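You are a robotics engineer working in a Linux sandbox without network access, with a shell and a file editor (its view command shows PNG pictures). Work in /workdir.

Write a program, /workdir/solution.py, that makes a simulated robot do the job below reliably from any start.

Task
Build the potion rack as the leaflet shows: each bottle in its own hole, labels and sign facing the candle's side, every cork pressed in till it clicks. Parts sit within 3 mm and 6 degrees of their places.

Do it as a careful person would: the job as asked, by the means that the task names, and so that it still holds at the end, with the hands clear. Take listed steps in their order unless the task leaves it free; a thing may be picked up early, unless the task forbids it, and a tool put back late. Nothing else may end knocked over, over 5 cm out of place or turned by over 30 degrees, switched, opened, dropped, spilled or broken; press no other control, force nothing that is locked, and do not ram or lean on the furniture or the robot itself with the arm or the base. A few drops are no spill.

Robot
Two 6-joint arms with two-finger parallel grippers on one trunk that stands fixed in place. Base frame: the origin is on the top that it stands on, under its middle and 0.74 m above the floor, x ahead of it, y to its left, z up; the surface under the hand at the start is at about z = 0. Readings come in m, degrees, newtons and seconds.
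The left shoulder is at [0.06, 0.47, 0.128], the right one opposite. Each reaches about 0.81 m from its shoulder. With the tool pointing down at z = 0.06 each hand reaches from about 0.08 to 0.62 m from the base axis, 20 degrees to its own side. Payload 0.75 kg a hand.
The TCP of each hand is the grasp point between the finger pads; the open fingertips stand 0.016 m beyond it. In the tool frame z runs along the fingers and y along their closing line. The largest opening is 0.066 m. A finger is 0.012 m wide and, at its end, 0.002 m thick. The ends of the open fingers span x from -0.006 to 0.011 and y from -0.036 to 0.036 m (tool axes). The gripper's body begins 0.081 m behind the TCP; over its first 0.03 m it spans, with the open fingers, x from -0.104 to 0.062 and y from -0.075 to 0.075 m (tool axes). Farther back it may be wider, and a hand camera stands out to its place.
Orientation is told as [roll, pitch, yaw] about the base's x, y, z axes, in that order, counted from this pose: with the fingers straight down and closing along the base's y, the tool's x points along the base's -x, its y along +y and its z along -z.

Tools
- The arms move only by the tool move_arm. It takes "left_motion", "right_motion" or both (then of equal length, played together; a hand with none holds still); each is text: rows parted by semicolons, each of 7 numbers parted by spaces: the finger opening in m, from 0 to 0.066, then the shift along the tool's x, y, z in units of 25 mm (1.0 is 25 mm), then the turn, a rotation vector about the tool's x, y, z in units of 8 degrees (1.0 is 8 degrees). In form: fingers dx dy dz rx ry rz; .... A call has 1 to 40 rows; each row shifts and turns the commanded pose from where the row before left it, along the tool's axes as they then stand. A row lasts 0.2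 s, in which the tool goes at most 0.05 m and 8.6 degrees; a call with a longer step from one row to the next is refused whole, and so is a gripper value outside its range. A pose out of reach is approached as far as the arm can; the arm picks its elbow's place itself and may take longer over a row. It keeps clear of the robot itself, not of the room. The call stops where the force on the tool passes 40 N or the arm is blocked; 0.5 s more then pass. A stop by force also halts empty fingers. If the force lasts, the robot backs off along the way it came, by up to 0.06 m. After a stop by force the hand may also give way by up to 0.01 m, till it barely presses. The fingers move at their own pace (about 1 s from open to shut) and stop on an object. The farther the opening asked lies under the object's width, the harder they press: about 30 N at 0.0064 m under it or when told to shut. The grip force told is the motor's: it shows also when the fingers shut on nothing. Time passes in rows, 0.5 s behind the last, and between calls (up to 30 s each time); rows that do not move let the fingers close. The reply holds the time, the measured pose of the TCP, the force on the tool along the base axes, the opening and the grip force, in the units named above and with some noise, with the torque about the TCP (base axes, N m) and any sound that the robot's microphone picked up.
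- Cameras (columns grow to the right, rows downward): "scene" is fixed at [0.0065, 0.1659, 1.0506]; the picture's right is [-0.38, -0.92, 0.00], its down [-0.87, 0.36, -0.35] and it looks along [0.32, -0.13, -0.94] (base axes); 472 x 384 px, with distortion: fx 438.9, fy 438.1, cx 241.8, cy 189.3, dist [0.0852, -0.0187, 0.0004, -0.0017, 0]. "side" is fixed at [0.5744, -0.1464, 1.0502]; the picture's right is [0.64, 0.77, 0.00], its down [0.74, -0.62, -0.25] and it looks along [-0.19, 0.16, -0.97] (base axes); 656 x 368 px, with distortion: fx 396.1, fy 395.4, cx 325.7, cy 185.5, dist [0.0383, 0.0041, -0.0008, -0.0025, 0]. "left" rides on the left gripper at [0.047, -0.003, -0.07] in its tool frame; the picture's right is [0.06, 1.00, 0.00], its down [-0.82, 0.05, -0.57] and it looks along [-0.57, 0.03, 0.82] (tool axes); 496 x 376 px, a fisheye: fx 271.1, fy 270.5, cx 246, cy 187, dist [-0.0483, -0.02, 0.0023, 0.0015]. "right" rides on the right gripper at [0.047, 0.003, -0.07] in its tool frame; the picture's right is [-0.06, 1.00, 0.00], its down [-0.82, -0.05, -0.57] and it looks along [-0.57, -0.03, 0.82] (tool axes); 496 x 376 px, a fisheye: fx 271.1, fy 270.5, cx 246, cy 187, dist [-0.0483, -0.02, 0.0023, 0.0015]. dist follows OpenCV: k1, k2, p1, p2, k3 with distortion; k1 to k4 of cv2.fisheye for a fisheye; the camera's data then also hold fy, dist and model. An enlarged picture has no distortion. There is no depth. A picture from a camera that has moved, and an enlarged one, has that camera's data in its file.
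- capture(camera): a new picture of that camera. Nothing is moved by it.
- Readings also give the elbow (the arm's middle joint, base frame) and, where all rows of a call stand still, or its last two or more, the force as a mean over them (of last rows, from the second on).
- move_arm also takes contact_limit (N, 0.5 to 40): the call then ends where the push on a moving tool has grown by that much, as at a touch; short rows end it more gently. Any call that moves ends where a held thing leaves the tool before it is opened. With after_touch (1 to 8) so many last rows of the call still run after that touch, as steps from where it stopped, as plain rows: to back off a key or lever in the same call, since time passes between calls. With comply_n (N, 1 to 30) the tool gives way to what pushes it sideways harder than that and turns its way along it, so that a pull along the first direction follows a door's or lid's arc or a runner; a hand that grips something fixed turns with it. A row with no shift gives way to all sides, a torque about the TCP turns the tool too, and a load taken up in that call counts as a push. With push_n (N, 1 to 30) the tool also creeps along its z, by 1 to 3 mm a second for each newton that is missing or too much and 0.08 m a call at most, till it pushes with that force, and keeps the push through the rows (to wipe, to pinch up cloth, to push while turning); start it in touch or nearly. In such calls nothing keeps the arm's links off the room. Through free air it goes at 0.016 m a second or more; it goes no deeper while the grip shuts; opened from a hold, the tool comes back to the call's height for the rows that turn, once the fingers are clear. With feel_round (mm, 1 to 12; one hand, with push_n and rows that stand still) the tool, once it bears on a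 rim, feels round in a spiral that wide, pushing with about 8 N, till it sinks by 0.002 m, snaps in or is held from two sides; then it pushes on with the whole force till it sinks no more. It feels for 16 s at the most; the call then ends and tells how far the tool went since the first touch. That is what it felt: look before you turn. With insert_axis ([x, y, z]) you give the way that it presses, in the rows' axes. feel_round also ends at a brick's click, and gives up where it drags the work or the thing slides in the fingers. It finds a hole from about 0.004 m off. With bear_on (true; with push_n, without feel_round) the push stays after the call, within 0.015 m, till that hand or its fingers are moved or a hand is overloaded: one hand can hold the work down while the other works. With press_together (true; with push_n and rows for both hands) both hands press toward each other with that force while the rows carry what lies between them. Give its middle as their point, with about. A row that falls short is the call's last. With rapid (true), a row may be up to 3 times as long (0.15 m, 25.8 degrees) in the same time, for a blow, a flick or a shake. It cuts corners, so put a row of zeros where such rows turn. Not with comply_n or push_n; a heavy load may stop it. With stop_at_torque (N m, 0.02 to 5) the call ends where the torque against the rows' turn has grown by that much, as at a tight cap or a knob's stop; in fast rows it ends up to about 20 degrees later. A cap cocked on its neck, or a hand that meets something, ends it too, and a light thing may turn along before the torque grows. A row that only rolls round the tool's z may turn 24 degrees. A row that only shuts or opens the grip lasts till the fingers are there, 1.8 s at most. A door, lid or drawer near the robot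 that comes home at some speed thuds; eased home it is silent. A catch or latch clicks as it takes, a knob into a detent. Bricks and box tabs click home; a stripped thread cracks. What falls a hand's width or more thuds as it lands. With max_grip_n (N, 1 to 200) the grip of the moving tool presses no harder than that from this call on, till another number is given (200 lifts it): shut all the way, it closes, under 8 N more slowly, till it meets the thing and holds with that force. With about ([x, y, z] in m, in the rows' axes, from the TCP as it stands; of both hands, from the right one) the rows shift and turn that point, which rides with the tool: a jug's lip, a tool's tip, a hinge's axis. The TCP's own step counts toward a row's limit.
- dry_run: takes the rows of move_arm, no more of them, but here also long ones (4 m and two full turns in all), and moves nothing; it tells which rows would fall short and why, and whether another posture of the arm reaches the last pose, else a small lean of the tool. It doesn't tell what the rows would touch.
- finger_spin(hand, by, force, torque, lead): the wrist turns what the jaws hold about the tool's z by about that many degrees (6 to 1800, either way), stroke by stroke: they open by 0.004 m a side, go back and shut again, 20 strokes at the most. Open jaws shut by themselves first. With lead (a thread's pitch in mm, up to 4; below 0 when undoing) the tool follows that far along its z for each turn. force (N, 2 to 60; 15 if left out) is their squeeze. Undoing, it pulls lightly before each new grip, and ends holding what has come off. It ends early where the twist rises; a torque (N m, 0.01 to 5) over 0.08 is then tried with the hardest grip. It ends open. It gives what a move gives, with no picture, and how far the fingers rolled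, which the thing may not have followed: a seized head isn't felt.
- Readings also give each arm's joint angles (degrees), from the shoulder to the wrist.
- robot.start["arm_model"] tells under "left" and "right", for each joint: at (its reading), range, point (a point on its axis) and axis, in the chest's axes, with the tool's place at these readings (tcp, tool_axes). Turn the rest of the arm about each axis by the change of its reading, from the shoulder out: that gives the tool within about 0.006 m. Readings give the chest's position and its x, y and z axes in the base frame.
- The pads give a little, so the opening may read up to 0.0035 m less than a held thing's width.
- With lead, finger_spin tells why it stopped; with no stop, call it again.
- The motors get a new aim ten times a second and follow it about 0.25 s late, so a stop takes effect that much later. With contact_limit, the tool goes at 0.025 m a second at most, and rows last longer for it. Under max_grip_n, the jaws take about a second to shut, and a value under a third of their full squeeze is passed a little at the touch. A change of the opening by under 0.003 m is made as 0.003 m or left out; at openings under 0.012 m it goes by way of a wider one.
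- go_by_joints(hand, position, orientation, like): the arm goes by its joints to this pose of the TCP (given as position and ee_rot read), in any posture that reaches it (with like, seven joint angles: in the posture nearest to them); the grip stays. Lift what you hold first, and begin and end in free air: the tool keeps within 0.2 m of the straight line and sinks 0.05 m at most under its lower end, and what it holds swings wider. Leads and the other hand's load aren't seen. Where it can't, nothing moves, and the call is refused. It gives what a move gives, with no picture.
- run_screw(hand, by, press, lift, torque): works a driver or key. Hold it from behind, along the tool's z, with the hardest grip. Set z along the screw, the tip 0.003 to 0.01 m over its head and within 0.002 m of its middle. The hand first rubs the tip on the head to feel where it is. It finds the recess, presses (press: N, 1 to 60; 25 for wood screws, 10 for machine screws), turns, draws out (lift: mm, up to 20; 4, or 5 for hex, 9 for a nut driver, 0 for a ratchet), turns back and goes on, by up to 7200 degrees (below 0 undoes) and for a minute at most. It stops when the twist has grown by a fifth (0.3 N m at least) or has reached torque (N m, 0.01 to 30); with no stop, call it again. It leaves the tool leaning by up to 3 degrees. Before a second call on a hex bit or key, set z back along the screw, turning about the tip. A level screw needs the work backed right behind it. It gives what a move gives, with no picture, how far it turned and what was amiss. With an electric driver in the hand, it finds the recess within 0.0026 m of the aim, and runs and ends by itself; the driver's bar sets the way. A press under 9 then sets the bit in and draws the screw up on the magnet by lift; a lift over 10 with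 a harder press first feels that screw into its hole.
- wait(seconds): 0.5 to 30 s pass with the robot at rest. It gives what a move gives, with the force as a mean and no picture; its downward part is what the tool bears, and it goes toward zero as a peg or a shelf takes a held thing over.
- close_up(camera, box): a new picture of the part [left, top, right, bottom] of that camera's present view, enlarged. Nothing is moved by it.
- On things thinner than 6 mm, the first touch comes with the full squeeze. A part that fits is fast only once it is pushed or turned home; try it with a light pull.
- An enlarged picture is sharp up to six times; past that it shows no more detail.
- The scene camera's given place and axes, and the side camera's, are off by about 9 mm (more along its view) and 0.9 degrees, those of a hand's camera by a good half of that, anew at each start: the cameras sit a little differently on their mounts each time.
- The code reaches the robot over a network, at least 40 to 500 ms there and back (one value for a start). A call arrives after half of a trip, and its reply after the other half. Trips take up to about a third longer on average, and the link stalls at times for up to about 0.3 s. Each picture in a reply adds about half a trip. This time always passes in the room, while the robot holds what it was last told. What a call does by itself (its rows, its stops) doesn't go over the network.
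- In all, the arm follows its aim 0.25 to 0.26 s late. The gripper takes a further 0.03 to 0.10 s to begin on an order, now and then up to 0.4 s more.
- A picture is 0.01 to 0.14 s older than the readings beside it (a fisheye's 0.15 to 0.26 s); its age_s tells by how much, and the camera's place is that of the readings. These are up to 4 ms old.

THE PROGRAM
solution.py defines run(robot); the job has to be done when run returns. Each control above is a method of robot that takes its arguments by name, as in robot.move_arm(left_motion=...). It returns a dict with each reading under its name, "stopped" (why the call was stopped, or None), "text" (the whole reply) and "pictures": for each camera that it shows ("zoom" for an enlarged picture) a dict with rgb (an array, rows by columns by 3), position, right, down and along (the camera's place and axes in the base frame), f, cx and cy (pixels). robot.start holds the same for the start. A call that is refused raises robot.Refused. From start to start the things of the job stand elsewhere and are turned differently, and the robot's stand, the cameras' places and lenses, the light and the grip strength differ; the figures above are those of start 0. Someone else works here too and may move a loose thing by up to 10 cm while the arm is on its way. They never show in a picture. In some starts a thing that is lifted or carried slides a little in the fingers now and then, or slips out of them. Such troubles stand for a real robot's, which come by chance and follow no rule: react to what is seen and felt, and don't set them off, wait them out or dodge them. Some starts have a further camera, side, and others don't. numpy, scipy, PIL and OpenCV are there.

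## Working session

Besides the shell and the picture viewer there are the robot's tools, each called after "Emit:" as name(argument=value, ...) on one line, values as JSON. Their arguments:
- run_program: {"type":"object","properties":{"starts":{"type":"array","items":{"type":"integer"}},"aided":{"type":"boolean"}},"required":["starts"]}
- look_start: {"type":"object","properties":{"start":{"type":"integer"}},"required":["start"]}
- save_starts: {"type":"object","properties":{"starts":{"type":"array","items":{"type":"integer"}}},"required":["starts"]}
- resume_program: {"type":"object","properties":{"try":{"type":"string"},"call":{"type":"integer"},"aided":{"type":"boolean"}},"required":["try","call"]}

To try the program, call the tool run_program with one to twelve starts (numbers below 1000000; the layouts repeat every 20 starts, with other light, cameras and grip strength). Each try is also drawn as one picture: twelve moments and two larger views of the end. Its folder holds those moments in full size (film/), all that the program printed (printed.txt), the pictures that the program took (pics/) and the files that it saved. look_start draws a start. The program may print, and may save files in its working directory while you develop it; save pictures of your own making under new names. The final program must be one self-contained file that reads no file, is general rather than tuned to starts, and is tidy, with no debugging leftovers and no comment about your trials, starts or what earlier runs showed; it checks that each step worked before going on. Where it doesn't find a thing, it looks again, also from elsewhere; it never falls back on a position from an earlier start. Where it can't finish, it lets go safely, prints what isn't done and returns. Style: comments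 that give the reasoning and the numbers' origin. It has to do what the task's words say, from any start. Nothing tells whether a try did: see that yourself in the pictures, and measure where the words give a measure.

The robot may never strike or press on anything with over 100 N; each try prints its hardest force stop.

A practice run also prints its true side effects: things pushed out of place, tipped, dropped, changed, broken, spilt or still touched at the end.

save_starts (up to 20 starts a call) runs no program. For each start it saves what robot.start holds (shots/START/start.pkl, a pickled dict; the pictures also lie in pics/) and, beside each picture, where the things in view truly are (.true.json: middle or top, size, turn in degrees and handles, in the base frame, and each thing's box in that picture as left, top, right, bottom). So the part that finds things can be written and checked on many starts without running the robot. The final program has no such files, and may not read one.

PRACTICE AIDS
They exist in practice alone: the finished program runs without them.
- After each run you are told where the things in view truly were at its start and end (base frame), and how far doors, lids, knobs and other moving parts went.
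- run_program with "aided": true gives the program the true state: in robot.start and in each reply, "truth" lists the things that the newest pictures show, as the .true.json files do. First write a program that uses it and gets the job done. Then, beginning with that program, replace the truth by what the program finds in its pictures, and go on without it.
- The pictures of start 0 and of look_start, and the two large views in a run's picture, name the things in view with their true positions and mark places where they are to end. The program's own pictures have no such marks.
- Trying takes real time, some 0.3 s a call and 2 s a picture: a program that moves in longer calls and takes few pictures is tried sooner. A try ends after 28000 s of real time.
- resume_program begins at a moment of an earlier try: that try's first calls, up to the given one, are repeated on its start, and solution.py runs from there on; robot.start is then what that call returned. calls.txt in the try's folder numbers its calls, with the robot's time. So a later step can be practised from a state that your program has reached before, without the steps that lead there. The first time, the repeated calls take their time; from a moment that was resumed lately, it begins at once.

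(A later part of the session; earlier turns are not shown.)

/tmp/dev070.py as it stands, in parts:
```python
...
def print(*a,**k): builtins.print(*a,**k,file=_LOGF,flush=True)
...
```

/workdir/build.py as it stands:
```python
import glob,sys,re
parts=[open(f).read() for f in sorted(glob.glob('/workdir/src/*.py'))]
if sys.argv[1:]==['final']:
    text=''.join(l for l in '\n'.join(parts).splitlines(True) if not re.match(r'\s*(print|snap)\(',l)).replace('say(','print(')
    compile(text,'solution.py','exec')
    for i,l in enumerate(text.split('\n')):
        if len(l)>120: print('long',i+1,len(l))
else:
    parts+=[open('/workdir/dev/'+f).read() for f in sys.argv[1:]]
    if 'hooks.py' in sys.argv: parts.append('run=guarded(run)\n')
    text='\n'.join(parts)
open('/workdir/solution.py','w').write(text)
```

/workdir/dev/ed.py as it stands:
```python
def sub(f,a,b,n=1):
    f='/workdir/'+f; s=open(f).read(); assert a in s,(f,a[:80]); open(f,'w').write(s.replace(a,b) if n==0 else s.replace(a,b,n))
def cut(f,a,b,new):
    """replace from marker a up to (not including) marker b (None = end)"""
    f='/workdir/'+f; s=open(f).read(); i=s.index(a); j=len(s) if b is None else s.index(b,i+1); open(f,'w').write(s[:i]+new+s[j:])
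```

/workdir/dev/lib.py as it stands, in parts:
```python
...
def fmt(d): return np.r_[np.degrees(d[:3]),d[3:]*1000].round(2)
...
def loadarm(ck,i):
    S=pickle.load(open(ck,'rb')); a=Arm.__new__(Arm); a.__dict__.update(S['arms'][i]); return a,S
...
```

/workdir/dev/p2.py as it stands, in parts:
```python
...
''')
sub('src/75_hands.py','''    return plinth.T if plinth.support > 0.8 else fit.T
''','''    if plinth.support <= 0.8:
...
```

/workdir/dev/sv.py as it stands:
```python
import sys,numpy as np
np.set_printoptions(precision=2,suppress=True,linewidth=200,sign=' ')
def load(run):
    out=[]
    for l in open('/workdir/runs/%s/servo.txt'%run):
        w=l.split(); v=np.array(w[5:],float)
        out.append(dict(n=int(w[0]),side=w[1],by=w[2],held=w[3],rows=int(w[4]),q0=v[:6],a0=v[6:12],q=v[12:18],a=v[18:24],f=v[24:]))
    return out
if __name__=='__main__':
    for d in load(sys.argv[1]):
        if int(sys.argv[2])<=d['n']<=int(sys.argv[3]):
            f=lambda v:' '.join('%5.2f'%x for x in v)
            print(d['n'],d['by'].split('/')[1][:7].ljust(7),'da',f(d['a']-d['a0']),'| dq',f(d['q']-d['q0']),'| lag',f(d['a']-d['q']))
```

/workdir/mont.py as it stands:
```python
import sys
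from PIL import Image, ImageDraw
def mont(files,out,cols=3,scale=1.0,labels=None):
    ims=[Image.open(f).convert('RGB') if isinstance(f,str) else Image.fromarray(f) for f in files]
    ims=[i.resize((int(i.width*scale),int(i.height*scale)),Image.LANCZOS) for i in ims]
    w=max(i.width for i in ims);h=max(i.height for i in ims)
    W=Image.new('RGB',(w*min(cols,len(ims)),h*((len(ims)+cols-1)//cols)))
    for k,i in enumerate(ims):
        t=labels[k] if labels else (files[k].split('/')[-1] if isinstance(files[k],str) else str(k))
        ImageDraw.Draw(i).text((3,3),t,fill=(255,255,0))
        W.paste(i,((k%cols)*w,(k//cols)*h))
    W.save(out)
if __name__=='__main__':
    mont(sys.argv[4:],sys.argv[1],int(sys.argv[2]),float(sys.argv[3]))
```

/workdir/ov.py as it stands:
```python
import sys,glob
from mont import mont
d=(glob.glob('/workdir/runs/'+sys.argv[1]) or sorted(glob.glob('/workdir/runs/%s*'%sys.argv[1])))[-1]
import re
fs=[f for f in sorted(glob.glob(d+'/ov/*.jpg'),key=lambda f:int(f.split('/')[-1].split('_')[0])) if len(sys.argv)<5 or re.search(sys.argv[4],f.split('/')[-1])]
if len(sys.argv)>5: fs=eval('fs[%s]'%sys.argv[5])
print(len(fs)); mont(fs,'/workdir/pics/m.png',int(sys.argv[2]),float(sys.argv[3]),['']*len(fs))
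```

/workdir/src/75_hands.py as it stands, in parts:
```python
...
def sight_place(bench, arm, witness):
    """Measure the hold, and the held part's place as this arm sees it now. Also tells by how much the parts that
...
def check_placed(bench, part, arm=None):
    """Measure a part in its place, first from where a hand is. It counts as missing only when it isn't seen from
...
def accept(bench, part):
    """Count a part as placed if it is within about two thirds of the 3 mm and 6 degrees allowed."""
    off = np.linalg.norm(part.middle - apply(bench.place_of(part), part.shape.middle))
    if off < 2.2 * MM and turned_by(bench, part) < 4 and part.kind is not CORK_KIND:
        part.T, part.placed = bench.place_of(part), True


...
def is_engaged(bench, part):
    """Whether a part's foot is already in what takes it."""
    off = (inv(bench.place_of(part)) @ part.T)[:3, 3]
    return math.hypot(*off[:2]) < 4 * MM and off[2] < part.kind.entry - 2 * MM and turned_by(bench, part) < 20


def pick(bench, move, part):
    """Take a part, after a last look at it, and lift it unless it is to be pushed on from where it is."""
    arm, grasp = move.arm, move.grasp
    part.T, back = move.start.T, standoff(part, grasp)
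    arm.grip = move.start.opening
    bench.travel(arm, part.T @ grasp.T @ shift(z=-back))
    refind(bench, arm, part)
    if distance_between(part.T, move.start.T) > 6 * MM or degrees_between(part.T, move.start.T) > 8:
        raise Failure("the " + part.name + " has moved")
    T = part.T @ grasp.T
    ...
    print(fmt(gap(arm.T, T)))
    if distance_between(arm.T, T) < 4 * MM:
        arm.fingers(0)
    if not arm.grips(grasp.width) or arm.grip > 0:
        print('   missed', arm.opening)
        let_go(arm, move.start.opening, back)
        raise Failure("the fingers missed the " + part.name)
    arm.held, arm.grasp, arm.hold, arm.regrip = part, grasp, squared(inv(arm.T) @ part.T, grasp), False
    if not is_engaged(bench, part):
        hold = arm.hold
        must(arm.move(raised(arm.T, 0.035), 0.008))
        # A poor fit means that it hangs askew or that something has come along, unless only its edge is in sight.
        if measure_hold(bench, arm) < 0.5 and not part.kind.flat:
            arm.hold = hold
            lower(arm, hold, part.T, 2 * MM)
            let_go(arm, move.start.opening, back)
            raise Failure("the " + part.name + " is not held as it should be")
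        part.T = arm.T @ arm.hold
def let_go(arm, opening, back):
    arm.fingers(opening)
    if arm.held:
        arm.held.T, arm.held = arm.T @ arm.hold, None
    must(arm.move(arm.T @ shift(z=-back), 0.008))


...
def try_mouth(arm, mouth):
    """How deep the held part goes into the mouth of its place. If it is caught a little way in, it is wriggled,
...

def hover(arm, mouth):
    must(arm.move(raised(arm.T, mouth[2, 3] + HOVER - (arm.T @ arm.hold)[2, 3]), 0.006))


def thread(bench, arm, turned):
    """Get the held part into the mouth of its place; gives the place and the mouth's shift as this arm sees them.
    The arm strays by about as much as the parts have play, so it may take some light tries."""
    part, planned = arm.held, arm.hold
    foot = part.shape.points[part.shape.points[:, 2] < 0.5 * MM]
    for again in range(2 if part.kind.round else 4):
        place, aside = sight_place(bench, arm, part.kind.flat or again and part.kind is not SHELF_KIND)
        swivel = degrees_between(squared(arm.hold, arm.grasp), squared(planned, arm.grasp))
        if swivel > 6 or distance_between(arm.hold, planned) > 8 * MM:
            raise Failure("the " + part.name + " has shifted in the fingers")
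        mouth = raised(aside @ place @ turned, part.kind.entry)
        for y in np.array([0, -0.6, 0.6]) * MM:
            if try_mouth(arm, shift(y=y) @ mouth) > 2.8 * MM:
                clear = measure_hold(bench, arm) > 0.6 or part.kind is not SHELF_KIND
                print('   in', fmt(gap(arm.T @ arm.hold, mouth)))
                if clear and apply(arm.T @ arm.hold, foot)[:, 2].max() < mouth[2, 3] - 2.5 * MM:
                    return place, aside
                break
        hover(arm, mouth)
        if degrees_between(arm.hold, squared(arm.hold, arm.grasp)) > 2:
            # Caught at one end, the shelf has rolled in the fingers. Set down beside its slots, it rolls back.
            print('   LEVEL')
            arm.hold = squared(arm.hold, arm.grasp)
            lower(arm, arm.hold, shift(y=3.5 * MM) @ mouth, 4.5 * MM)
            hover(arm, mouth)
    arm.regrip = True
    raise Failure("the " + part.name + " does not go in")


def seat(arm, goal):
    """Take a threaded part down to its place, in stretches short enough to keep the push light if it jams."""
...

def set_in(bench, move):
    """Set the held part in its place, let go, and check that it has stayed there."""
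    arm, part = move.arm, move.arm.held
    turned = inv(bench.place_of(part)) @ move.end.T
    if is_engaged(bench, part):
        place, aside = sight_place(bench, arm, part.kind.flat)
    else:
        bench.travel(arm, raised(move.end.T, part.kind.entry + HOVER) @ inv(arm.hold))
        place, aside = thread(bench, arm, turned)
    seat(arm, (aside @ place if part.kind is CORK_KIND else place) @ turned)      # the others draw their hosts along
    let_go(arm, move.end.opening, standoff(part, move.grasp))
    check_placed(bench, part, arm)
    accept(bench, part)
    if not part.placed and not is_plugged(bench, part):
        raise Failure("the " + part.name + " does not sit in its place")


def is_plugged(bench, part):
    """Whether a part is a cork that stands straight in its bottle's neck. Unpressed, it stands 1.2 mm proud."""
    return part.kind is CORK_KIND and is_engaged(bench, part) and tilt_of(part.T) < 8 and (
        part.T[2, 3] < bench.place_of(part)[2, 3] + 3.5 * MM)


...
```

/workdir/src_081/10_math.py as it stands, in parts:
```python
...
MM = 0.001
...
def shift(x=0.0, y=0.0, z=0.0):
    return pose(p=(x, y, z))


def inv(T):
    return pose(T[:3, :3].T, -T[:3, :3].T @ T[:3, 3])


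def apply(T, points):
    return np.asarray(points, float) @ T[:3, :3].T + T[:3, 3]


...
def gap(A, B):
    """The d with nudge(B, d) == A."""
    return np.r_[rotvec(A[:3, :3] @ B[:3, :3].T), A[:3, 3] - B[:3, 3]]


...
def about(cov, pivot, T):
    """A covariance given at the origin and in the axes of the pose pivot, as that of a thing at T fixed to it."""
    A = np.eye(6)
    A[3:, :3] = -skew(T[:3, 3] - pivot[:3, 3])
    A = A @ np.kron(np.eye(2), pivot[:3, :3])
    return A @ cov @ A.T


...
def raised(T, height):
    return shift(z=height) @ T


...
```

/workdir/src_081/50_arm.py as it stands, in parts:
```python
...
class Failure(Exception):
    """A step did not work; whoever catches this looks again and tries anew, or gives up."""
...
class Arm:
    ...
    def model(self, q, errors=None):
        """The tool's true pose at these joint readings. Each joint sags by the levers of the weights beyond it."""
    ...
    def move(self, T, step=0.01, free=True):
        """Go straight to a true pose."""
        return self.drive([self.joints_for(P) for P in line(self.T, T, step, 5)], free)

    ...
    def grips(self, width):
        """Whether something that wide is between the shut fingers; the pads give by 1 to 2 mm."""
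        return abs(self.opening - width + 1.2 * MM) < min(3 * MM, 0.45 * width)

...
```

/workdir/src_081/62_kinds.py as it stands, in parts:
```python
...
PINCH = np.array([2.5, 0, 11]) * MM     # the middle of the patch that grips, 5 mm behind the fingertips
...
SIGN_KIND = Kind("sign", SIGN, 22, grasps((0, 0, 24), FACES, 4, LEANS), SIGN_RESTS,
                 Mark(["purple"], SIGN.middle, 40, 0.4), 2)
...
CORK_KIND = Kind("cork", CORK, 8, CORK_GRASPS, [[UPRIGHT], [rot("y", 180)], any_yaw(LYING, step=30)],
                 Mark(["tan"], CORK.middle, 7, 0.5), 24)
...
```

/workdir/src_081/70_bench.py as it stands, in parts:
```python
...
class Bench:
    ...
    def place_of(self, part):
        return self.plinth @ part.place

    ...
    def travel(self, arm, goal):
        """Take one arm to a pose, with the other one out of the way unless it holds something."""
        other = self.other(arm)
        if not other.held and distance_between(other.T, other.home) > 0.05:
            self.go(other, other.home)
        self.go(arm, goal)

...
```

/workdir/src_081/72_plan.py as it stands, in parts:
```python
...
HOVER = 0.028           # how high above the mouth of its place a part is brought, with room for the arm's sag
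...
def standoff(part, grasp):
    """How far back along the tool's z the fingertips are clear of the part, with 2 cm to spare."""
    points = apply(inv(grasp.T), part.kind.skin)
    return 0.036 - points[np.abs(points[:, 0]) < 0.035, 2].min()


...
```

```bash
cd /workdir && python3 ov.py 082_start73 3 0.6 "(796_rack|804_hold|808_host|824_hold|841_rack|849_hold|853_host)" && python3 -c "
from PIL import Image; print(Image.open('pics/m.png').size)"; grep -E "^(8[0-3][0-9]) " runs/082_start73/servo.txt | awk '{print $1,$2,$3,$5,"q",$18,$19,$20,$21,$22,$23,"a",$24,$25,$26,$27,$28,$29,"F",$30,$31,$32}'
```

```text
9
(891, 891)
809 right try_mouth/lower/drive 5 q 48.951 60.798 69.598 22.987 61.015 133.986 a 48.63 63.0 68.809 23.235 61.126 134.108 F 4.4 6.9 1.3
810 right lower/line_up/push_joints 1 q 49.0 60.858 69.654 22.98 60.435 134.012 a 48.586 61.262 68.069 23.235 61.126 134.108 F -1.6 -1.7 -0.1
811 right lower/line_up/push_joints 1 q 48.793 60.654 69.765 23.129 60.361 133.831 a 48.543 60.559 68.629 23.235 61.126 134.108 F -0.6 -1.4 1.6
812 right lower/line_up/push_joints 1 q 48.823 60.206 69.932 23.053 60.443 133.979 a 48.768 60.206 68.946 23.235 61.126 134.108 F -0.4 -0.2 0.0
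813 right lower/line_up/push_joints 1 q 48.843 60.086 70.034 23.172 60.444 133.868 a 48.887 60.206 68.946 23.235 61.126 134.108 F -1.8 -2.1 0.4
814 right lower/sink/push_joints 2 q 48.842 59.762 70.084 23.13 60.555 133.874 a 48.887 59.839 68.946 23.235 61.126 134.108 F -2.3 -2.6 -0.8
815 right lower/sink/push_joints 2 q 48.89 59.513 70.129 23.094 60.476 133.846 a 48.887 59.493 68.946 23.235 61.126 134.108 F 1.1 -0.6 1.9
816 right lower/sink/push_joints 2 q 48.909 59.243 70.125 23.238 60.433 133.883 a 48.887 59.17 68.946 23.235 61.126 134.108 F 0.1 1.2 1.7
825 right seat/move/drive 3 q 49.211 58.309 70.498 23.541 59.041 133.716 a 49.189 58.44 69.816 23.846 59.22 133.498 F 1.0 0.7 2.3
826 right seat/move/drive 3 q 49.514 58.15 70.84 24.464 57.119 132.95 a 49.246 57.693 70.199 24.407 57.917 132.913 F 2.1 2.8 11.3
827 right set_in/seat/wriggle 5 q 49.63 58.166 71.021 24.576 56.563 133.084 a 49.246 57.693 70.199 24.407 57.917 132.913 F -1.2 -1.4 11.7
828 right set_in/seat/wriggle 5 q 49.565 58.044 70.768 24.542 56.999 132.933 a 49.246 57.693 70.199 24.407 57.917 132.913 F 0.4 1.5 10.7
829 right set_in/seat/wriggle 5 q 49.548 58.046 70.772 24.549 57.005 132.914 a 49.246 57.693 70.199 24.407 57.917 132.913 F -0.4 -1.4 8.6
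830 right set_in/seat/wriggle 5 q 49.623 57.78 70.412 24.405 57.27 133.104 a 49.246 57.693 70.199 24.407 57.917 132.913 F 4.3 4.1 12.2
831 right set_in/seat/wriggle 5 q 49.5 58.507 71.592 24.42 56.477 132.819 a 49.246 57.693 70.199 24.407 57.917 132.913 F -4.2 -4.2 5.3
```

View /workdir/pics/m.png

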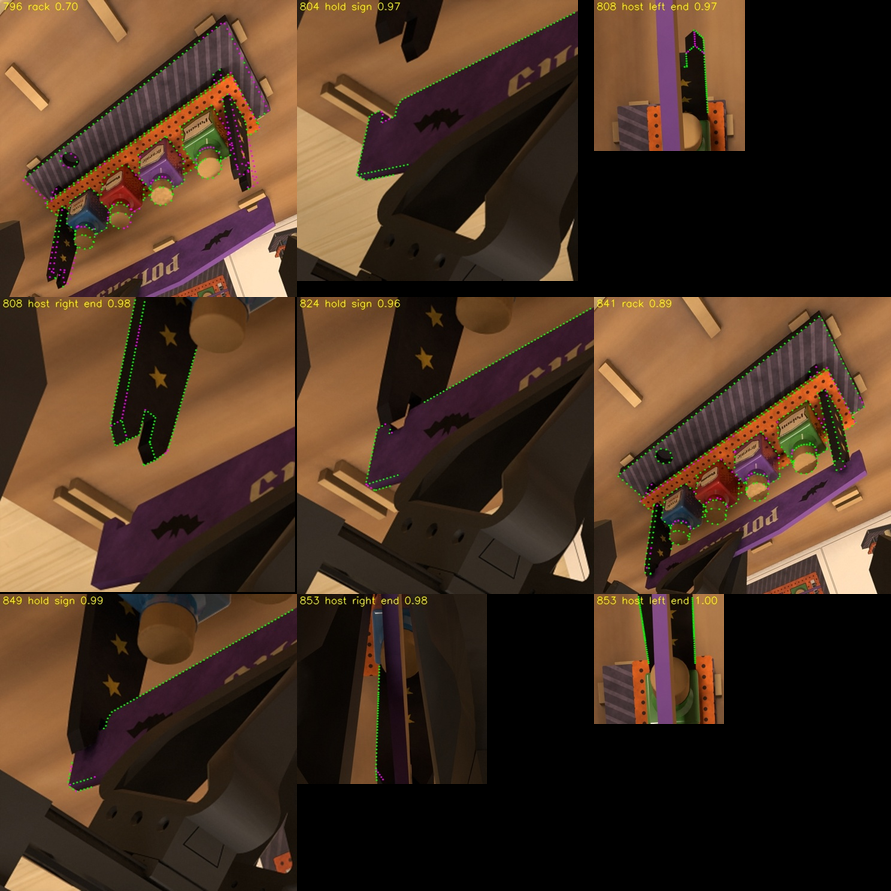

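```bash
cd /workdir && cat > dev/w5.py <<'E'
import sys,glob; sys.path.insert(0,'/workdir/dev')
from lib import *
import sv
a,S=loadarm('/workdir/runs/082_start73/ck_cork_of_the_blue_bottle.pkl',0)
L=[d for d in sv.load('082_start73') if 816<=d['n']<=920 and d['side']=='right']
T0=a.model(L[0]['q'])
foot=inv(T0)@shift(*(apply(T0,PINCH)-[0,0,0.024]))
for d in L:
    T=a.model(d['q'])@foot; A=a.model(d['a'])@foot
    print(d['n'],d['by'][-14:],fmt(gap(T,T0@foot))+[0,0,0,-1,-7,14.7],fmt(gap(A,T0@foot))[3:]+[-1,-7,14.7],d['f'])
E
python3 dev/w5.py; grep -h "host .* end" runs/08[12]_start*/log.txt | awk '{gsub(/[\[\]]/," "); print $6}' | sort -n | awk '{a[NR]=$1} END{for(i=1;i<=NR;i+=int(NR/25)) printf "%s ",a[i]; print a[NR]}'
```

```text
816 nk/push_joints [ 0.   0.   0.  -1.  -7.  14.7] [ 0.52 -4.7  20.91] [ 0.1  1.2  1.7]
825 eat/move/drive [ 0.11  0.08 -0.14 -0.91 -2.87  5.6 ] [ 0.12 -0.28 11.44] [ 1.   0.7  2.3]
826 eat/move/drive [ 1.55 -0.57 -0.12 -0.35  3.95  5.34] [ 1.33  2.85  4.19] [  2.1   2.8  11.3]
827 n/seat/wriggle [ 1.86 -0.69 -0.36 -0.37  5.4   5.13] [ 1.33  2.85  4.19] [-1.2 -1.4 11.7]
828 n/seat/wriggle [ 1.65 -0.58 -0.11 -0.35  4.9   5.06] [ 1.33  2.85  4.19] [  0.4   1.5  10.7]
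829 n/seat/wriggle [ 1.65 -0.58 -0.11 -0.26  4.8   5.05] [ 1.33  2.85  4.19] [-0.4 -1.4  8.6]
830 n/seat/wriggle [ 1.46 -0.48 -0.07 -0.33  5.52  4.4 ] [ 1.33  2.85  4.19] [  4.3   4.1  12.2]
831 n/seat/wriggle [ 1.63 -0.85 -0.26 -0.38  2.57  4.49] [ 1.33  2.85  4.19] [-4.2 -4.2  5.3]
854 eat/move/drive [ 3.12 -0.28  0.13 -0.17  6.02  4.31] [ 3.64  2.2   4.42] [  3.5   4.7  13. ]
855 n/seat/wriggle [ 2.92 -0.44 -0.17  0.36  4.21  4.31] [ 3.64  2.2   4.42] [-4.8 -4.   6.3]
856 n/seat/wriggle [ 2.92 -0.36 -0.02  0.4   3.91  4.29] [ 3.64  2.2   4.42] [-4.2 -2.4  5.5]
857 n/seat/wriggle [ 2.82 -0.27 -0.08  0.76  3.05  4.26] [ 3.64  2.2   4.42] [-1.7 -0.9  7.6]
858 n/seat/wriggle [ 2.73 -0.17 -0.03  0.89  4.52  3.72] [ 3.64  2.2   4.42] [  2.6   4.   12.2]
859 n/seat/wriggle [ 2.99 -0.63 -0.27  0.6   1.51  3.74] [ 3.64  2.2   4.42] [-4.  -4.7  4.4]
882 eat/move/drive [ 3.78 -0.44 -0.02  1.19  4.25  3.72] [ 4.01  2.99  2.86] [ 0.3  1.5  9.3]
883 n/seat/wriggle [ 4.18 -0.49 -0.42  1.09  4.42  3.52] [ 4.01  2.99  2.86] [-4.  -1.9  8.7]
884 n/seat/wriggle [ 4.08 -0.39 -0.17  1.2   4.38  3.57] [ 4.01  2.99  2.86] [-0.6 -0.4  9.7]
885 n/seat/wriggle [ 4.08 -0.39 -0.17  1.2   4.38  3.57] [ 4.01  2.99  2.86] [-2.3 -1.3  7.9]
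886 n/seat/wriggle [ 4.07 -0.47 -0.02  1.21  6.3   3.07] [ 4.01  2.99  2.86] [  2.    4.6  13.2]
887 n/seat/wriggle [ 4.35 -0.76 -0.37  1.16  2.86  2.87] [ 4.01  2.99  2.86] [-5.  -3.8  5.6]
910 eat/move/drive [ 5.13 -0.48  0.03  1.28  5.41  3.22] [ 4.49  3.48  2.09] [ 1.2  1.3  9.5]
911 n/seat/wriggle [ 5.4  -0.86 -0.27  1.34  4.61  2.84] [ 4.49  3.48  2.09] [-3.6 -0.8  5.8]
912 n/seat/wriggle [ 5.49 -0.85  0.02  1.4   4.54  2.82] [ 4.49  3.48  2.09] [-3.7 -1.7  6.8]
913 n/seat/wriggle [ 5.49 -0.77 -0.02  1.37  4.33  2.81] [ 4.49  3.48  2.09] [-2.8 -1.1  7.8]
914 n/seat/wriggle [ 5.23 -0.49  0.03  1.48  6.05  2.44] [ 4.49  3.48  2.09] [  2.6   3.8  10.8]
915 n/seat/wriggle [ 5.49 -0.87 -0.27  1.15  3.62  2.44] [ 4.49  3.48  2.09] [-4.6 -3.4  6.2]
-9.36 -5.95 -3.99 -3.3 -2.56 -2.16 -1.6 -0.58 -0.47 -0.44 -0.37 -0.31 -0.26 -0.23 -0.17 -0.13 -0.11 -0.06 -0.03 0.04 0.12 0.24 0.36 0.41 0.47 0.53 0.61 0.67 0.84 7.44
```

```bash
cd /workdir && for d in runs/070_start* runs/081_start* runs/082_start*; do echo -n "$d: "; awk '/CHECKPOINT cork_of_the_blue/{f=1} /CHECKPOINT sign/{f=0} f' $d/log.txt | grep -E "host|CHECK sign|FAIL|wriggle" | head -14 | awk '/host/{gsub(/[\[\]]/," "); printf "h%s ", $6} /wriggle/{printf "w"} /FAIL/{printf " FAIL "} /CHECK/{sub(/.*\] \[/,"["); printf " C%s ",$0}'; echo; done
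```

```text
runs/070_start31: h0.34 h-0.06  C[ 0.5 -0.4  0.4] 
runs/070_start32: h0.46 h-0.14  C[ 0.2 -1.1 -1.8] 
runs/070_start33: h0.05 h-0.2  C[ 0.   0.2 -1. ] 
runs/070_start36: h0.52 h0.22  C[1.  0.9 1.2] 
runs/070_start37: h-6.01 h-6.  C[-1.1  0.7  0.4] 
runs/070_start38: h-0.18 h-0.01  C[ 0.1 -0.6 -0.2] 
runs/070_start42: h-4.03 h-4.66  C[0.4 0.7 3. ]  FAIL  C[-0.4  0.4 -0.7] 
runs/070_start43: h-0.01 h-0.13  C[-0.5  0.4  0.1] 
runs/070_start44: h-4.75 h-5.5  C[-0.2  0.7 -0. ] 
runs/070_start46: h0.16 h-0.28  C[0.6 0.6 0.3] 
runs/070_start49: h0.85 h-0.03  C[0.6 0.1 0.1] 
runs/070_start50: h-0.3 h-0.36 w C[-0.3 -0.3  0.4] 
runs/081_start60: h-3.4 h-3.71  C[-0.5 -0.1 -2. ] 
runs/081_start61: h-0.05 h0.12  C[-0.1  0.3 -0.2] 
runs/081_start62: h-1.32 h-1.73  C[-0.2 -0.3 -0.5] 
runs/081_start63: h6.53 h7.44  C[ 0.3  0.5 -0.5] 
runs/081_start64:  FAIL  FAIL h0.8 h-0.04  C[ 0.4 -0.7 -0.3] 
runs/081_start65: h-0.23 h-0.06  C[ 0.  -0.5  0.8] 
runs/081_start66: h-0.52 h-0.44  C[-0.3 -0.5  2.9]  FAIL  C[-0.  -1.5  2.7] h0.22 h1.66  C[ 0.2 -0.4 -0.1] 
runs/081_start67: h-0.02 h-0.22  C[0.1 0.3 0.1] 
runs/081_start68: h-0.13 h-0.06  C[ 0.7 -0.9  2. ]  FAIL  C[0.  0.4 0. ] 
runs/081_start69: h0.61 h0.11 wwwww FAIL h0.01 h0.04  C[-0.4  0.2  0.1] 
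runs/081_start70: h0.47 h0.84  C[-0.3 -0.1  1.4] 
runs/081_start71:  FAIL h-0.46 h-0.28  C[ 0.1  0.4 -0.8] 
runs/082_start72: h-8.5 h-9.36  C[0.5 0.8 1.6] 
runs/082_start73: h-6.79 h-7.08 wwwww FAIL h-0.3 h-0.45 wwww
runs/082_start74: h-0.42 h-0.12  C[-1.2 -0.3  1. ] 
runs/082_start75:  FAIL h-0.24 h-0.31  C[ 0.3 -0.8  0.7] 
runs/082_start76: h-0.3 h-0.58  C[-0.   0.2 -0. ] 
runs/082_start77: h0.4 h0.07  C[-0.1 -0.1  0. ] 
runs/082_start78: h-0.26 h-0.03  C[ 0.1 -0.3  0.5] 
runs/082_start79: h-0.18 h-0.45  C[-0.3  0.4  0.1] 
runs/082_start80: h0.53 h0.24  C[ 0.2  0.7 -0.8] 
runs/082_start81: h0.01 h-0.15  C[ 0.1 -0.7  0.6] 
runs/082_start82: h0.48 h0.19  C[0.2 0.5 0.5] 
runs/082_start83: h-1.06 h-0.47  C[ 0.1  0.8 -0.7] 
```

```bash
cd /workdir && grep -h -c "" /dev/null; grep "jams" runs/0[5-8]*_start*/log.txt | sed 's/log.txt: *FAIL//' | awk '{k=$1" "$4" "$5; c[k]++} END{for(k in c) print k,c[k]}' | sort; echo; grep -h "FAIL" runs/06[5-9]_start*/log.txt runs/070_start*/log.txt runs/08*_start*/log.txt | sed -E 's/ *FAIL [0-9]+ //; s/(green|purple|red|blue|left|right) //' | sort | uniq -c | sort -rn
```

```text
0
runs/055_start1/ the candle 1
runs/055_start1/ the purple 2
runs/056_start15/ the shelf 1
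runs/070_start42/ cork of 1
runs/081_start69/ sign jams 1
runs/082_start73/ sign jams 14

     15 the sign jams
      9 the cork of the bottle is not where it was
      4 the fingers missed the bottle
      3 the sign does not sit in its place
      2 the fingers missed the sign
      2 the cork of the bottle has shifted in the fingers
      2 stopped in row 5 (hand): the held thing left the tool; the commanded pose is now the measured one
      1 the sign is not where it was
      1 the sign is not held as it should be
      1 the cork of the bottle jams
      1 the cork of the bottle does not go in
      1 the candle does not go in
      1 stopped in row 2 (hand): the force on the tool passed its limit at 40 N (the readings are from after the
      1 dropped
      1   FAIL shelf 457 the shelf does not go in
      1   FAIL cork of the bottle 970 the cork of the blue bottle is not where it was
      1   FAIL candle 956 the candle does not go in
      1   FAIL bottle 541 the red bottle is not where it was
      1   FAIL bottle 382 stopped in row 6 (left hand): the held thing left the tool; the commanded pose is now the measured o
```

```bash
cd /workdir/dev && cat e18.py && python3 - <<'E'
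from ed import *
sub('src/75_hands.py','''def pick(bench, move, part):
    """Take a part, after a last look at it, and lift it unless it is to be pushed on from where it is."""''','''def stays_in(bench, part):
    """Whether a part is to be pushed on from where it is. The sign isn't: it would only drag the ends about."""
    return is_engaged(bench, part) and part.kind is not SIGN_KIND


def pick(bench, move, part):
    """Take a part, after a last look at it, and lift it unless it stays in."""''')
sub('src/75_hands.py','''    if not is_engaged(bench, part):
        hold = arm.hold''','''    if not stays_in(bench, part):
        hold = arm.hold''')
sub('src/75_hands.py','''def hover(arm, mouth):''','''def hook_on(arm, goal):
    """The sign slides freely along the ends' forks till its notches, which are 6 mm deep, have dropped over them."""
    sunk = try_mouth(arm, raised(goal, 6 * MM))
    print('   hook', fmt(gap(arm.T @ arm.hold, goal)))
    return sunk > 3.5 * MM


def hover(arm, mouth):''')
sub('src/75_hands.py','''                if clear and apply(arm.T @ arm.hold, foot)[:, 2].max() < mouth[2, 3] - 2.5 * MM:
                    return place, aside
''','''                if clear and apply(arm.T @ arm.hold, foot)[:, 2].max() < mouth[2, 3] - 2.5 * MM:
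                    if part.kind is not SIGN_KIND or hook_on(arm, aside @ place @ turned):
                        return place, aside
''')
cut('src/75_hands.py','def set_in(','def is_plugged','''def set_in(bench, move):
    """Set the held part in its place, let go, and check that it has stayed there."""
    arm, part = move.arm, move.arm.held
    turned, stuck = inv(bench.place_of(part)) @ move.end.T, stays_in(bench, part)
    if stuck:
        place, aside = sight_place(bench, arm, part.kind.flat)
    else:
        bench.travel(arm, raised(move.end.T, part.kind.entry + HOVER) @ inv(arm.hold))
        place, aside = thread(bench, arm, turned)
    try:
        seat(arm, (aside @ place if part.kind is CORK_KIND else place) @ turned)    # the others draw their hosts along
    except Failure:
        if not stuck or not arm.grips(arm.grasp.width):     # one that jams a second time is let go, to be taken anew
            raise
    let_go(arm, move.end.opening, standoff(part, move.grasp))
    check_placed(bench, part, arm)
    accept(bench, part)
    if not part.placed and not is_plugged(bench, part):
        raise Failure("the " + part.name + " does not sit in its place")


''')
E

```

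```text
CK={}
def run(robot):
    s=int(os.getcwd().split('start')[-1]); b=restore(robot,'/workdir/runs/%s_start%d/ck_%s.pkl'%(CK[s][0],s,CK[s][1]))
    try:
        for p in b.parts:
            if not p.placed:
                fit_part(b,p)
                if p.name==CK[s][2]: break
    except Failure as e: say('Stopped',e)
    park(b)
```

```bash
cd /workdir/dev && python3 - <<'E'
from ed import *
cut('src/75_hands.py','def set_in(','    let_go(arm, move.end.opening, standoff(part, move.grasp))\n    check_placed','''def set_in(bench, move):
    """Set the held part in its place, let go, and check that it has stayed there."""
    arm, part = move.arm, move.arm.held
    turned = inv(bench.place_of(part)) @ move.end.T
    if stays_in(bench, part):
        place, aside = sight_place(bench, arm, part.kind.flat)
    else:
        bench.travel(arm, raised(move.end.T, part.kind.entry + HOVER) @ inv(arm.hold))
        place, aside = thread(bench, arm, turned)
    seat(arm, (aside @ place if part.kind is CORK_KIND else place) @ turned)      # the others draw their hosts along
''')
E
cd ..; diff src/75_hands.py src_081/75_hands.py; for s in 73 72; do grep "CHECKPOINT cork_of_the_blue" runs/082_start$s/log.txt; done; for s in 63 60 66 69; do grep "CHECKPOINT cork_of_the_blue" runs/081_start$s/log.txt; done
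sed -i "s/^CK=.*/CK={73:('082','cork_of_the_blue_bottle','sign'),72:('082','cork_of_the_blue_bottle','sign'),63:('081','cork_of_the_blue_bottle','sign'),66:('081','cork_of_the_blue_bottle','sign'),69:('081','cork_of_the_blue_bottle','sign'),64:('081','cork_of_the_blue_bottle','sign')}/" dev/e18.py; grep "CHECKPOINT cork_of_the_blue" runs/081_start64/log.txt; python3 build.py hooks.py e18.py
```

```text
169,173d168
< def stays_in(bench, part):
<     """Whether a part is to be pushed on from where it is. The sign isn't: it would only drag the ends about."""
<     return is_engaged(bench, part) and part.kind is not SIGN_KIND
< 
< 
175c170
<     """Take a part, after a last look at it, and lift it unless it stays in."""
---
>     """Take a part, after a last look at it, and lift it unless it is to be pushed on from where it is."""
197c192
<     if not stays_in(bench, part):
---
>     if not is_engaged(bench, part):
200,201c195
<         # A poor fit means that it hangs askew or that something has come along, unless only its edge is in sight.
<         if measure_hold(bench, arm) < 0.5 and not part.kind.flat:
---
>         if measure_hold(bench, arm) < 0.5:      # it hangs askew, or something has come along with it
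260,266d253
< def hook_on(arm, goal):
<     """The sign slides freely along the ends' forks till its notches, which are 6 mm deep, have dropped over them."""
<     sunk = try_mouth(arm, raised(goal, 6 * MM))
<     print('   hook', fmt(gap(arm.T @ arm.hold, goal)))
<     return sunk > 3.5 * MM
< 
< 
287,288c274
<                     if part.kind is not SIGN_KIND or hook_on(arm, aside @ place @ turned):
<                         return place, aside
---
>                     return place, aside
319c305
<     if stays_in(bench, part):
---
>     if is_engaged(bench, part):
CHECKPOINT cork_of_the_blue_bottle call 770
CHECKPOINT cork_of_the_blue_bottle call 855
CHECKPOINT cork_of_the_blue_bottle call 888
CHECKPOINT cork_of_the_blue_bottle call 754
CHECKPOINT cork_of_the_blue_bottle call 855
CHECKPOINT cork_of_the_blue_bottle call 804
CHECKPOINT cork_of_the_blue_bottle call 936
```

Emit:
resume_program(try="082_start73", call=770, aided=true)

```text
start 73: the program ran to its end; ended at 1236 s after 86 calls; force stops 0; side effects: none; picture: runs/083_start73/film.png
truly, at the start (base frame, m): rack end middle [0.46, 0.275, 0.069], turned -90.0 degrees; rack end middle [0.46, -0.305, 0.069], turned -90.0 degrees; holed shelf middle [0.237, -0.015, 0.018], turned -90.0 degrees; potion bottle middle [0.3, 0.202, 0.041], turned -4.0 degrees; potion bottle middle [0.43, -0.162, 0.041], turned 129.0 degrees; potion bottle middle [0.416, 0.24, 0.041], turned -155.0 degrees; potion bottle middle [0.568, -0.319, 0.033], turned -71.0 degrees; potions sign middle [0.47, -0.015, 0.027], turned -90.0 degrees; resin candle middle [0.25, -0.304, 0.038], turned -148.0 degrees; cork stopper middle [0.151, 0.057, 0.01], turned 133.0 degrees; cork stopper middle [0.454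, -0.334, 0.018], turned 39.0 degrees; cork stopper middle [0.242, 0.257, 0.018], turned -78.0 degrees; cork stopper middle [0.547, -0.259, 0.01], turned -18.0 degrees; potion rack plinth middle [0.335, -0.015, 0.015], turned -90.0 degrees; potion project board middle [0.355, -0.015, 0.008], turned -90.0 degrees; potion leaflet middle [0.616, -0.015, 0.133], turned -90.0 degrees
truly, at the end (base frame, m): rack end middle [0.347, 0.081, 0.074], turned -90.0 degrees; rack end middle [0.347, -0.112, 0.074], turned -90.0 degrees; holed shelf middle [0.346, -0.016, 0.041], turned -90.0 degrees; potion bottle middle [0.346, 0.053, 0.054], turned -90.0 degrees; potion bottle middle [0.346, 0.007, 0.054], turned -90.0 degrees; potion bottle middle [0.346, -0.039, 0.054], turned -90.0 degrees; potion bottle middle [0.347, -0.085, 0.054], turned -90.0 degrees; potions sign middle [0.347, -0.015, 0.132], turned -90.0 degrees; resin candle middle [0.25, -0.304, 0.038], turned -148.0 degrees; cork stopper middle [0.346, 0.007, 0.089], turned -124.0 degrees; cork stopper middle [0.347, -0.085, 0.089], turned 22.0 degrees; cork stopper middle [0.346, 0.053, 0.089], turned -74.0 degrees; cork stopper middle [0.346, -0.039, 0.089], turned -15.0 degrees; purple t-shirt middle [0.333, 0.479, 0.032], its own corners (two of the hem, then the upper outer ends) [[0.254, 0.475, 0.001], [0.326, 0.483, 0.001], [0.382, 0.381, 0.001], [0.278, 0.556, 0.001]], the middle of its top edge [0.417, 0.457, 0.005], 20% lying open; cotton napkin middle [0.354, -0.488, 0.023], its own corners [[0.36, -0.498, 0.001], [0.314, -0.584, 0.001], [0.379, -0.514, 0.001], [0.401, -0.366, 0.001]], 21% lying open; potion rack plinth middle [0.335, -0.015, 0.015], turned -90.0 degrees
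VERDICT BAD 856 6
```

Emit:
resume_program(try="082_start72", call=855, aided=true)

```text
start 72: the program ran to its end; ended at 1644 s after 100 calls; force stops 0; side effects: none; picture: runs/084_start72/film.png
truly, at the start (base frame, m): rack end middle [0.41, 0.225, 0.069], turned -90.0 degrees; rack end middle [0.41, -0.355, 0.069], turned -90.0 degrees; holed shelf middle [0.187, -0.065, 0.018], turned -90.0 degrees; potion bottle middle [0.223, 0.308, 0.015], turned -36.0 degrees; potion bottle middle [0.208, -0.28, 0.041], turned -76.0 degrees; potion bottle middle [0.299, 0.322, 0.016], turned -102.0 degrees; potion bottle middle [0.166, -0.379, 0.041], turned 172.0 degrees; potions sign middle [0.42, -0.065, 0.027], turned -90.0 degrees; resin candle middle [0.357, -0.247, 0.038], turned -117.0 degrees; cork stopper middle [0.404, 0.2, 0.018], turned -92.0 degrees; cork stopper middle [0.345, -0.307, 0.018], turned -164.0 degrees; cork stopper middle [0.304, 0.094, 0.018], turned -103.0 degrees; cork stopper middle [0.171, -0.228, 0.018], turned 27.0 degrees; cotton napkin middle [0.304, -0.538, 0.023], its own corners [[0.31, -0.548, 0.001], [0.264, -0.635, 0.001], [0.329, -0.564, 0.001], [0.351, -0.416, 0.001]], 21% lying open; potion rack plinth middle [0.285, -0.065, 0.015], turned -90.0 degrees; potion project board middle [0.305, -0.065, 0.008], turned -90.0 degrees
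truly, at the end (base frame, m): rack end middle [0.297, 0.031, 0.074], turned -90.0 degrees; rack end middle [0.296, -0.163, 0.074], turned -90.0 degrees; holed shelf middle [0.297, -0.066, 0.041], turned -90.0 degrees; potion bottle middle [0.297, 0.002, 0.054], turned -90.0 degrees; potion bottle middle [0.296, -0.044, 0.054], turned -90.0 degrees; potion bottle middle [0.297, -0.09, 0.054], turned -90.0 degrees; potion bottle middle [0.296, -0.136, 0.054], turned -90.0 degrees; potions sign middle [0.296, -0.066, 0.132], turned -90.0 degrees; resin candle middle [0.357, -0.247, 0.038], turned -117.0 degrees; cork stopper middle [0.297, 0.002, 0.089], turned 87.0 degrees; cork stopper middle [0.296, -0.136, 0.089], turned 47.0 degrees; cork stopper middle [0.296, -0.044, 0.089], turned -164.0 degrees; cork stopper middle [0.297, -0.09, 0.089], turned 148.0 degrees; purple t-shirt middle [0.283, 0.43, 0.031], its own corners (two of the hem, then the upper outer ends) [[0.204, 0.425, 0.001], [0.276, 0.433, 0.001], [0.332, 0.332, 0.001], [0.228, 0.506, 0.001]], the middle of its top edge [0.367, 0.407, 0.005], 20% lying open; cotton napkin middle [0.304, -0.538, 0.023], its own corners [[0.31, -0.548, 0.001], [0.264, -0.635, 0.001], [0.329, -0.564, 0.001], [0.351, -0.416, 0.001]], 21% lying open; potion rack plinth middle [0.284, -0.066, 0.015], turned -90.0 degrees
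VERDICT BAD 955 6
```

Emit:
resume_program(try="081_start69", call=804, aided=true)

```text
start 69: the program ran to its end; ended at 1322 s after 97 calls; force stops 0; side effects: none; picture: runs/085_start69/film.png
truly, at the start (base frame, m): rack end middle [0.41, 0.225, 0.069], turned -90.0 degrees; rack end middle [0.41, -0.355, 0.069], turned -90.0 degrees; holed shelf middle [0.187, -0.065, 0.018], turned -90.0 degrees; potion bottle middle [0.222, 0.12, 0.041], turned -90.0 degrees; potion bottle middle [0.331, -0.297, 0.041], turned -108.0 degrees; potion bottle middle [0.169, 0.121, 0.041], turned -37.0 degrees; potion bottle middle [0.096, -0.126, 0.033], turned 92.0 degrees; potions sign middle [0.42, -0.065, 0.027], turned -90.0 degrees; resin candle middle [0.402, -0.223, 0.038], turned 100.0 degrees; cork stopper middle [0.356, 0.239, 0.018], turned 136.0 degrees; cork stopper middle [0.313, -0.216, 0.018], turned -97.0 degrees; cork stopper middle [0.492, 0.304, 0.01], turned -16.0 degrees; cork stopper middle [0.346, -0.246, 0.018], turned 178.0 degrees; potion rack plinth middle [0.285, -0.065, 0.015], turned -90.0 degrees; potion project board middle [0.305, -0.065, 0.008], turned -90.0 degrees; potion leaflet middle [0.566, -0.065, 0.133], turned -90.0 degrees
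truly, at the end (base frame, m): rack end middle [0.296, 0.032, 0.074], turned -90.0 degrees; rack end middle [0.296, -0.162, 0.074], turned -90.0 degrees; holed shelf middle [0.296, -0.065, 0.041], turned -90.0 degrees; potion bottle middle [0.296, 0.004, 0.054], turned -90.0 degrees; potion bottle middle [0.296, -0.042, 0.054], turned -90.0 degrees; potion bottle middle [0.295, -0.088, 0.054], turned -90.0 degrees; potion bottle middle [0.296, -0.134, 0.054], turned -90.0 degrees; potions sign middle [0.296, -0.065, 0.132], turned -90.0 degrees; resin candle middle [0.402, -0.223, 0.038], turned 100.0 degrees; cork stopper middle [0.296, -0.042, 0.089], turned -73.0 degrees; cork stopper middle [0.295, -0.088, 0.089], turned 111.0 degrees; cork stopper middle [0.296, 0.004, 0.089], turned -119.0 degrees; cork stopper middle [0.296, -0.134, 0.089], turned 89.0 degrees; purple t-shirt middle [0.283, 0.429, 0.032], its own corners (two of the hem, then the upper outer ends) [[0.204, 0.425, 0.001], [0.276, 0.433, 0.001], [0.332, 0.331, 0.001], [0.228, 0.506, 0.001]], the middle of its top edge [0.367, 0.407, 0.005], 20% lying open; cotton napkin middle [0.304, -0.538, 0.023], its own corners [[0.31, -0.548, 0.001], [0.264, -0.634, 0.001], [0.329, -0.564, 0.001], [0.351, -0.416, 0.001]], 21% lying open; potion rack plinth middle [0.284, -0.065, 0.015], turned -90.0 degrees
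VERDICT BAD 901 4
```

Emit:
resume_program(try="081_start64", call=936, aided=true)

```text
start 64: the program ran to its end; ended at 1739 s after 202 calls; force stops 0; side effects: none; picture: runs/086_start64/film.png
truly, at the start (base frame, m): rack end middle [0.46, 0.225, 0.069], turned -90.0 degrees; rack end middle [0.46, -0.355, 0.069], turned -90.0 degrees; holed shelf middle [0.237, -0.065, 0.018], turned -90.0 degrees; potion bottle middle [0.236, 0.254, 0.041], turned -106.0 degrees; potion bottle middle [0.295, -0.388, 0.041], turned -85.0 degrees; potion bottle middle [0.314, 0.29, 0.036], turned 29.0 degrees; potion bottle middle [0.231, -0.435, 0.015], turned -136.0 degrees; potions sign middle [0.47, -0.065, 0.027], turned -90.0 degrees; resin candle middle [0.339, -0.305, 0.038], turned 24.0 degrees; cork stopper middle [0.419, 0.298, 0.01], turned 130.0 degrees; cork stopper middle [0.398, -0.366, 0.018], turned 96.0 degrees; cork stopper middle [0.572, 0.226, 0.01], turned 41.0 degrees; cork stopper middle [0.334, -0.223, 0.018], turned -139.0 degrees; potion rack plinth middle [0.335, -0.065, 0.015], turned -90.0 degrees; potion project board middle [0.355, -0.065, 0.008], turned -90.0 degrees; potion leaflet middle [0.616, -0.065, 0.133], turned -90.0 degrees
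truly, at the end (base frame, m): rack end middle [0.347, 0.033, 0.074], turned -90.0 degrees; rack end middle [0.347, -0.161, 0.074], turned -90.0 degrees; holed shelf middle [0.348, -0.065, 0.041], turned -90.0 degrees; potion bottle middle [0.348, 0.005, 0.054], turned -90.0 degrees; potion bottle middle [0.348, -0.041, 0.054], turned -90.0 degrees; potion bottle middle [0.348, -0.087, 0.054], turned -90.0 degrees; potion bottle middle [0.348, -0.133, 0.054], turned -90.0 degrees; potions sign middle [0.347, -0.064, 0.132], turned -90.0 degrees; resin candle middle [0.339, -0.305, 0.038], turned 24.0 degrees; cork stopper middle [0.348, 0.005, 0.089], turned 47.0 degrees; cork stopper middle [0.348, -0.133, 0.089], turned 132.0 degrees; cork stopper middle [0.348, -0.041, 0.089], turned 60.0 degrees; cork stopper middle [0.348, -0.087, 0.089], turned 100.0 degrees; purple t-shirt middle [0.333, 0.429, 0.032], its own corners (two of the hem, then the upper outer ends) [[0.254, 0.425, 0.001], [0.326, 0.433, 0.001], [0.382, 0.331, 0.001], [0.278, 0.506, 0.001]], the middle of its top edge [0.417, 0.407, 0.005], 20% lying open; cotton napkin middle [0.354, -0.538, 0.023], its own corners [[0.36, -0.548, 0.001], [0.314, -0.635, 0.001], [0.379, -0.564, 0.001], [0.401, -0.416, 0.001]], 21% lying open; potion rack plinth middle [0.335, -0.065, 0.015], turned -90.0 degrees
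VERDICT BAD 1138 8
```

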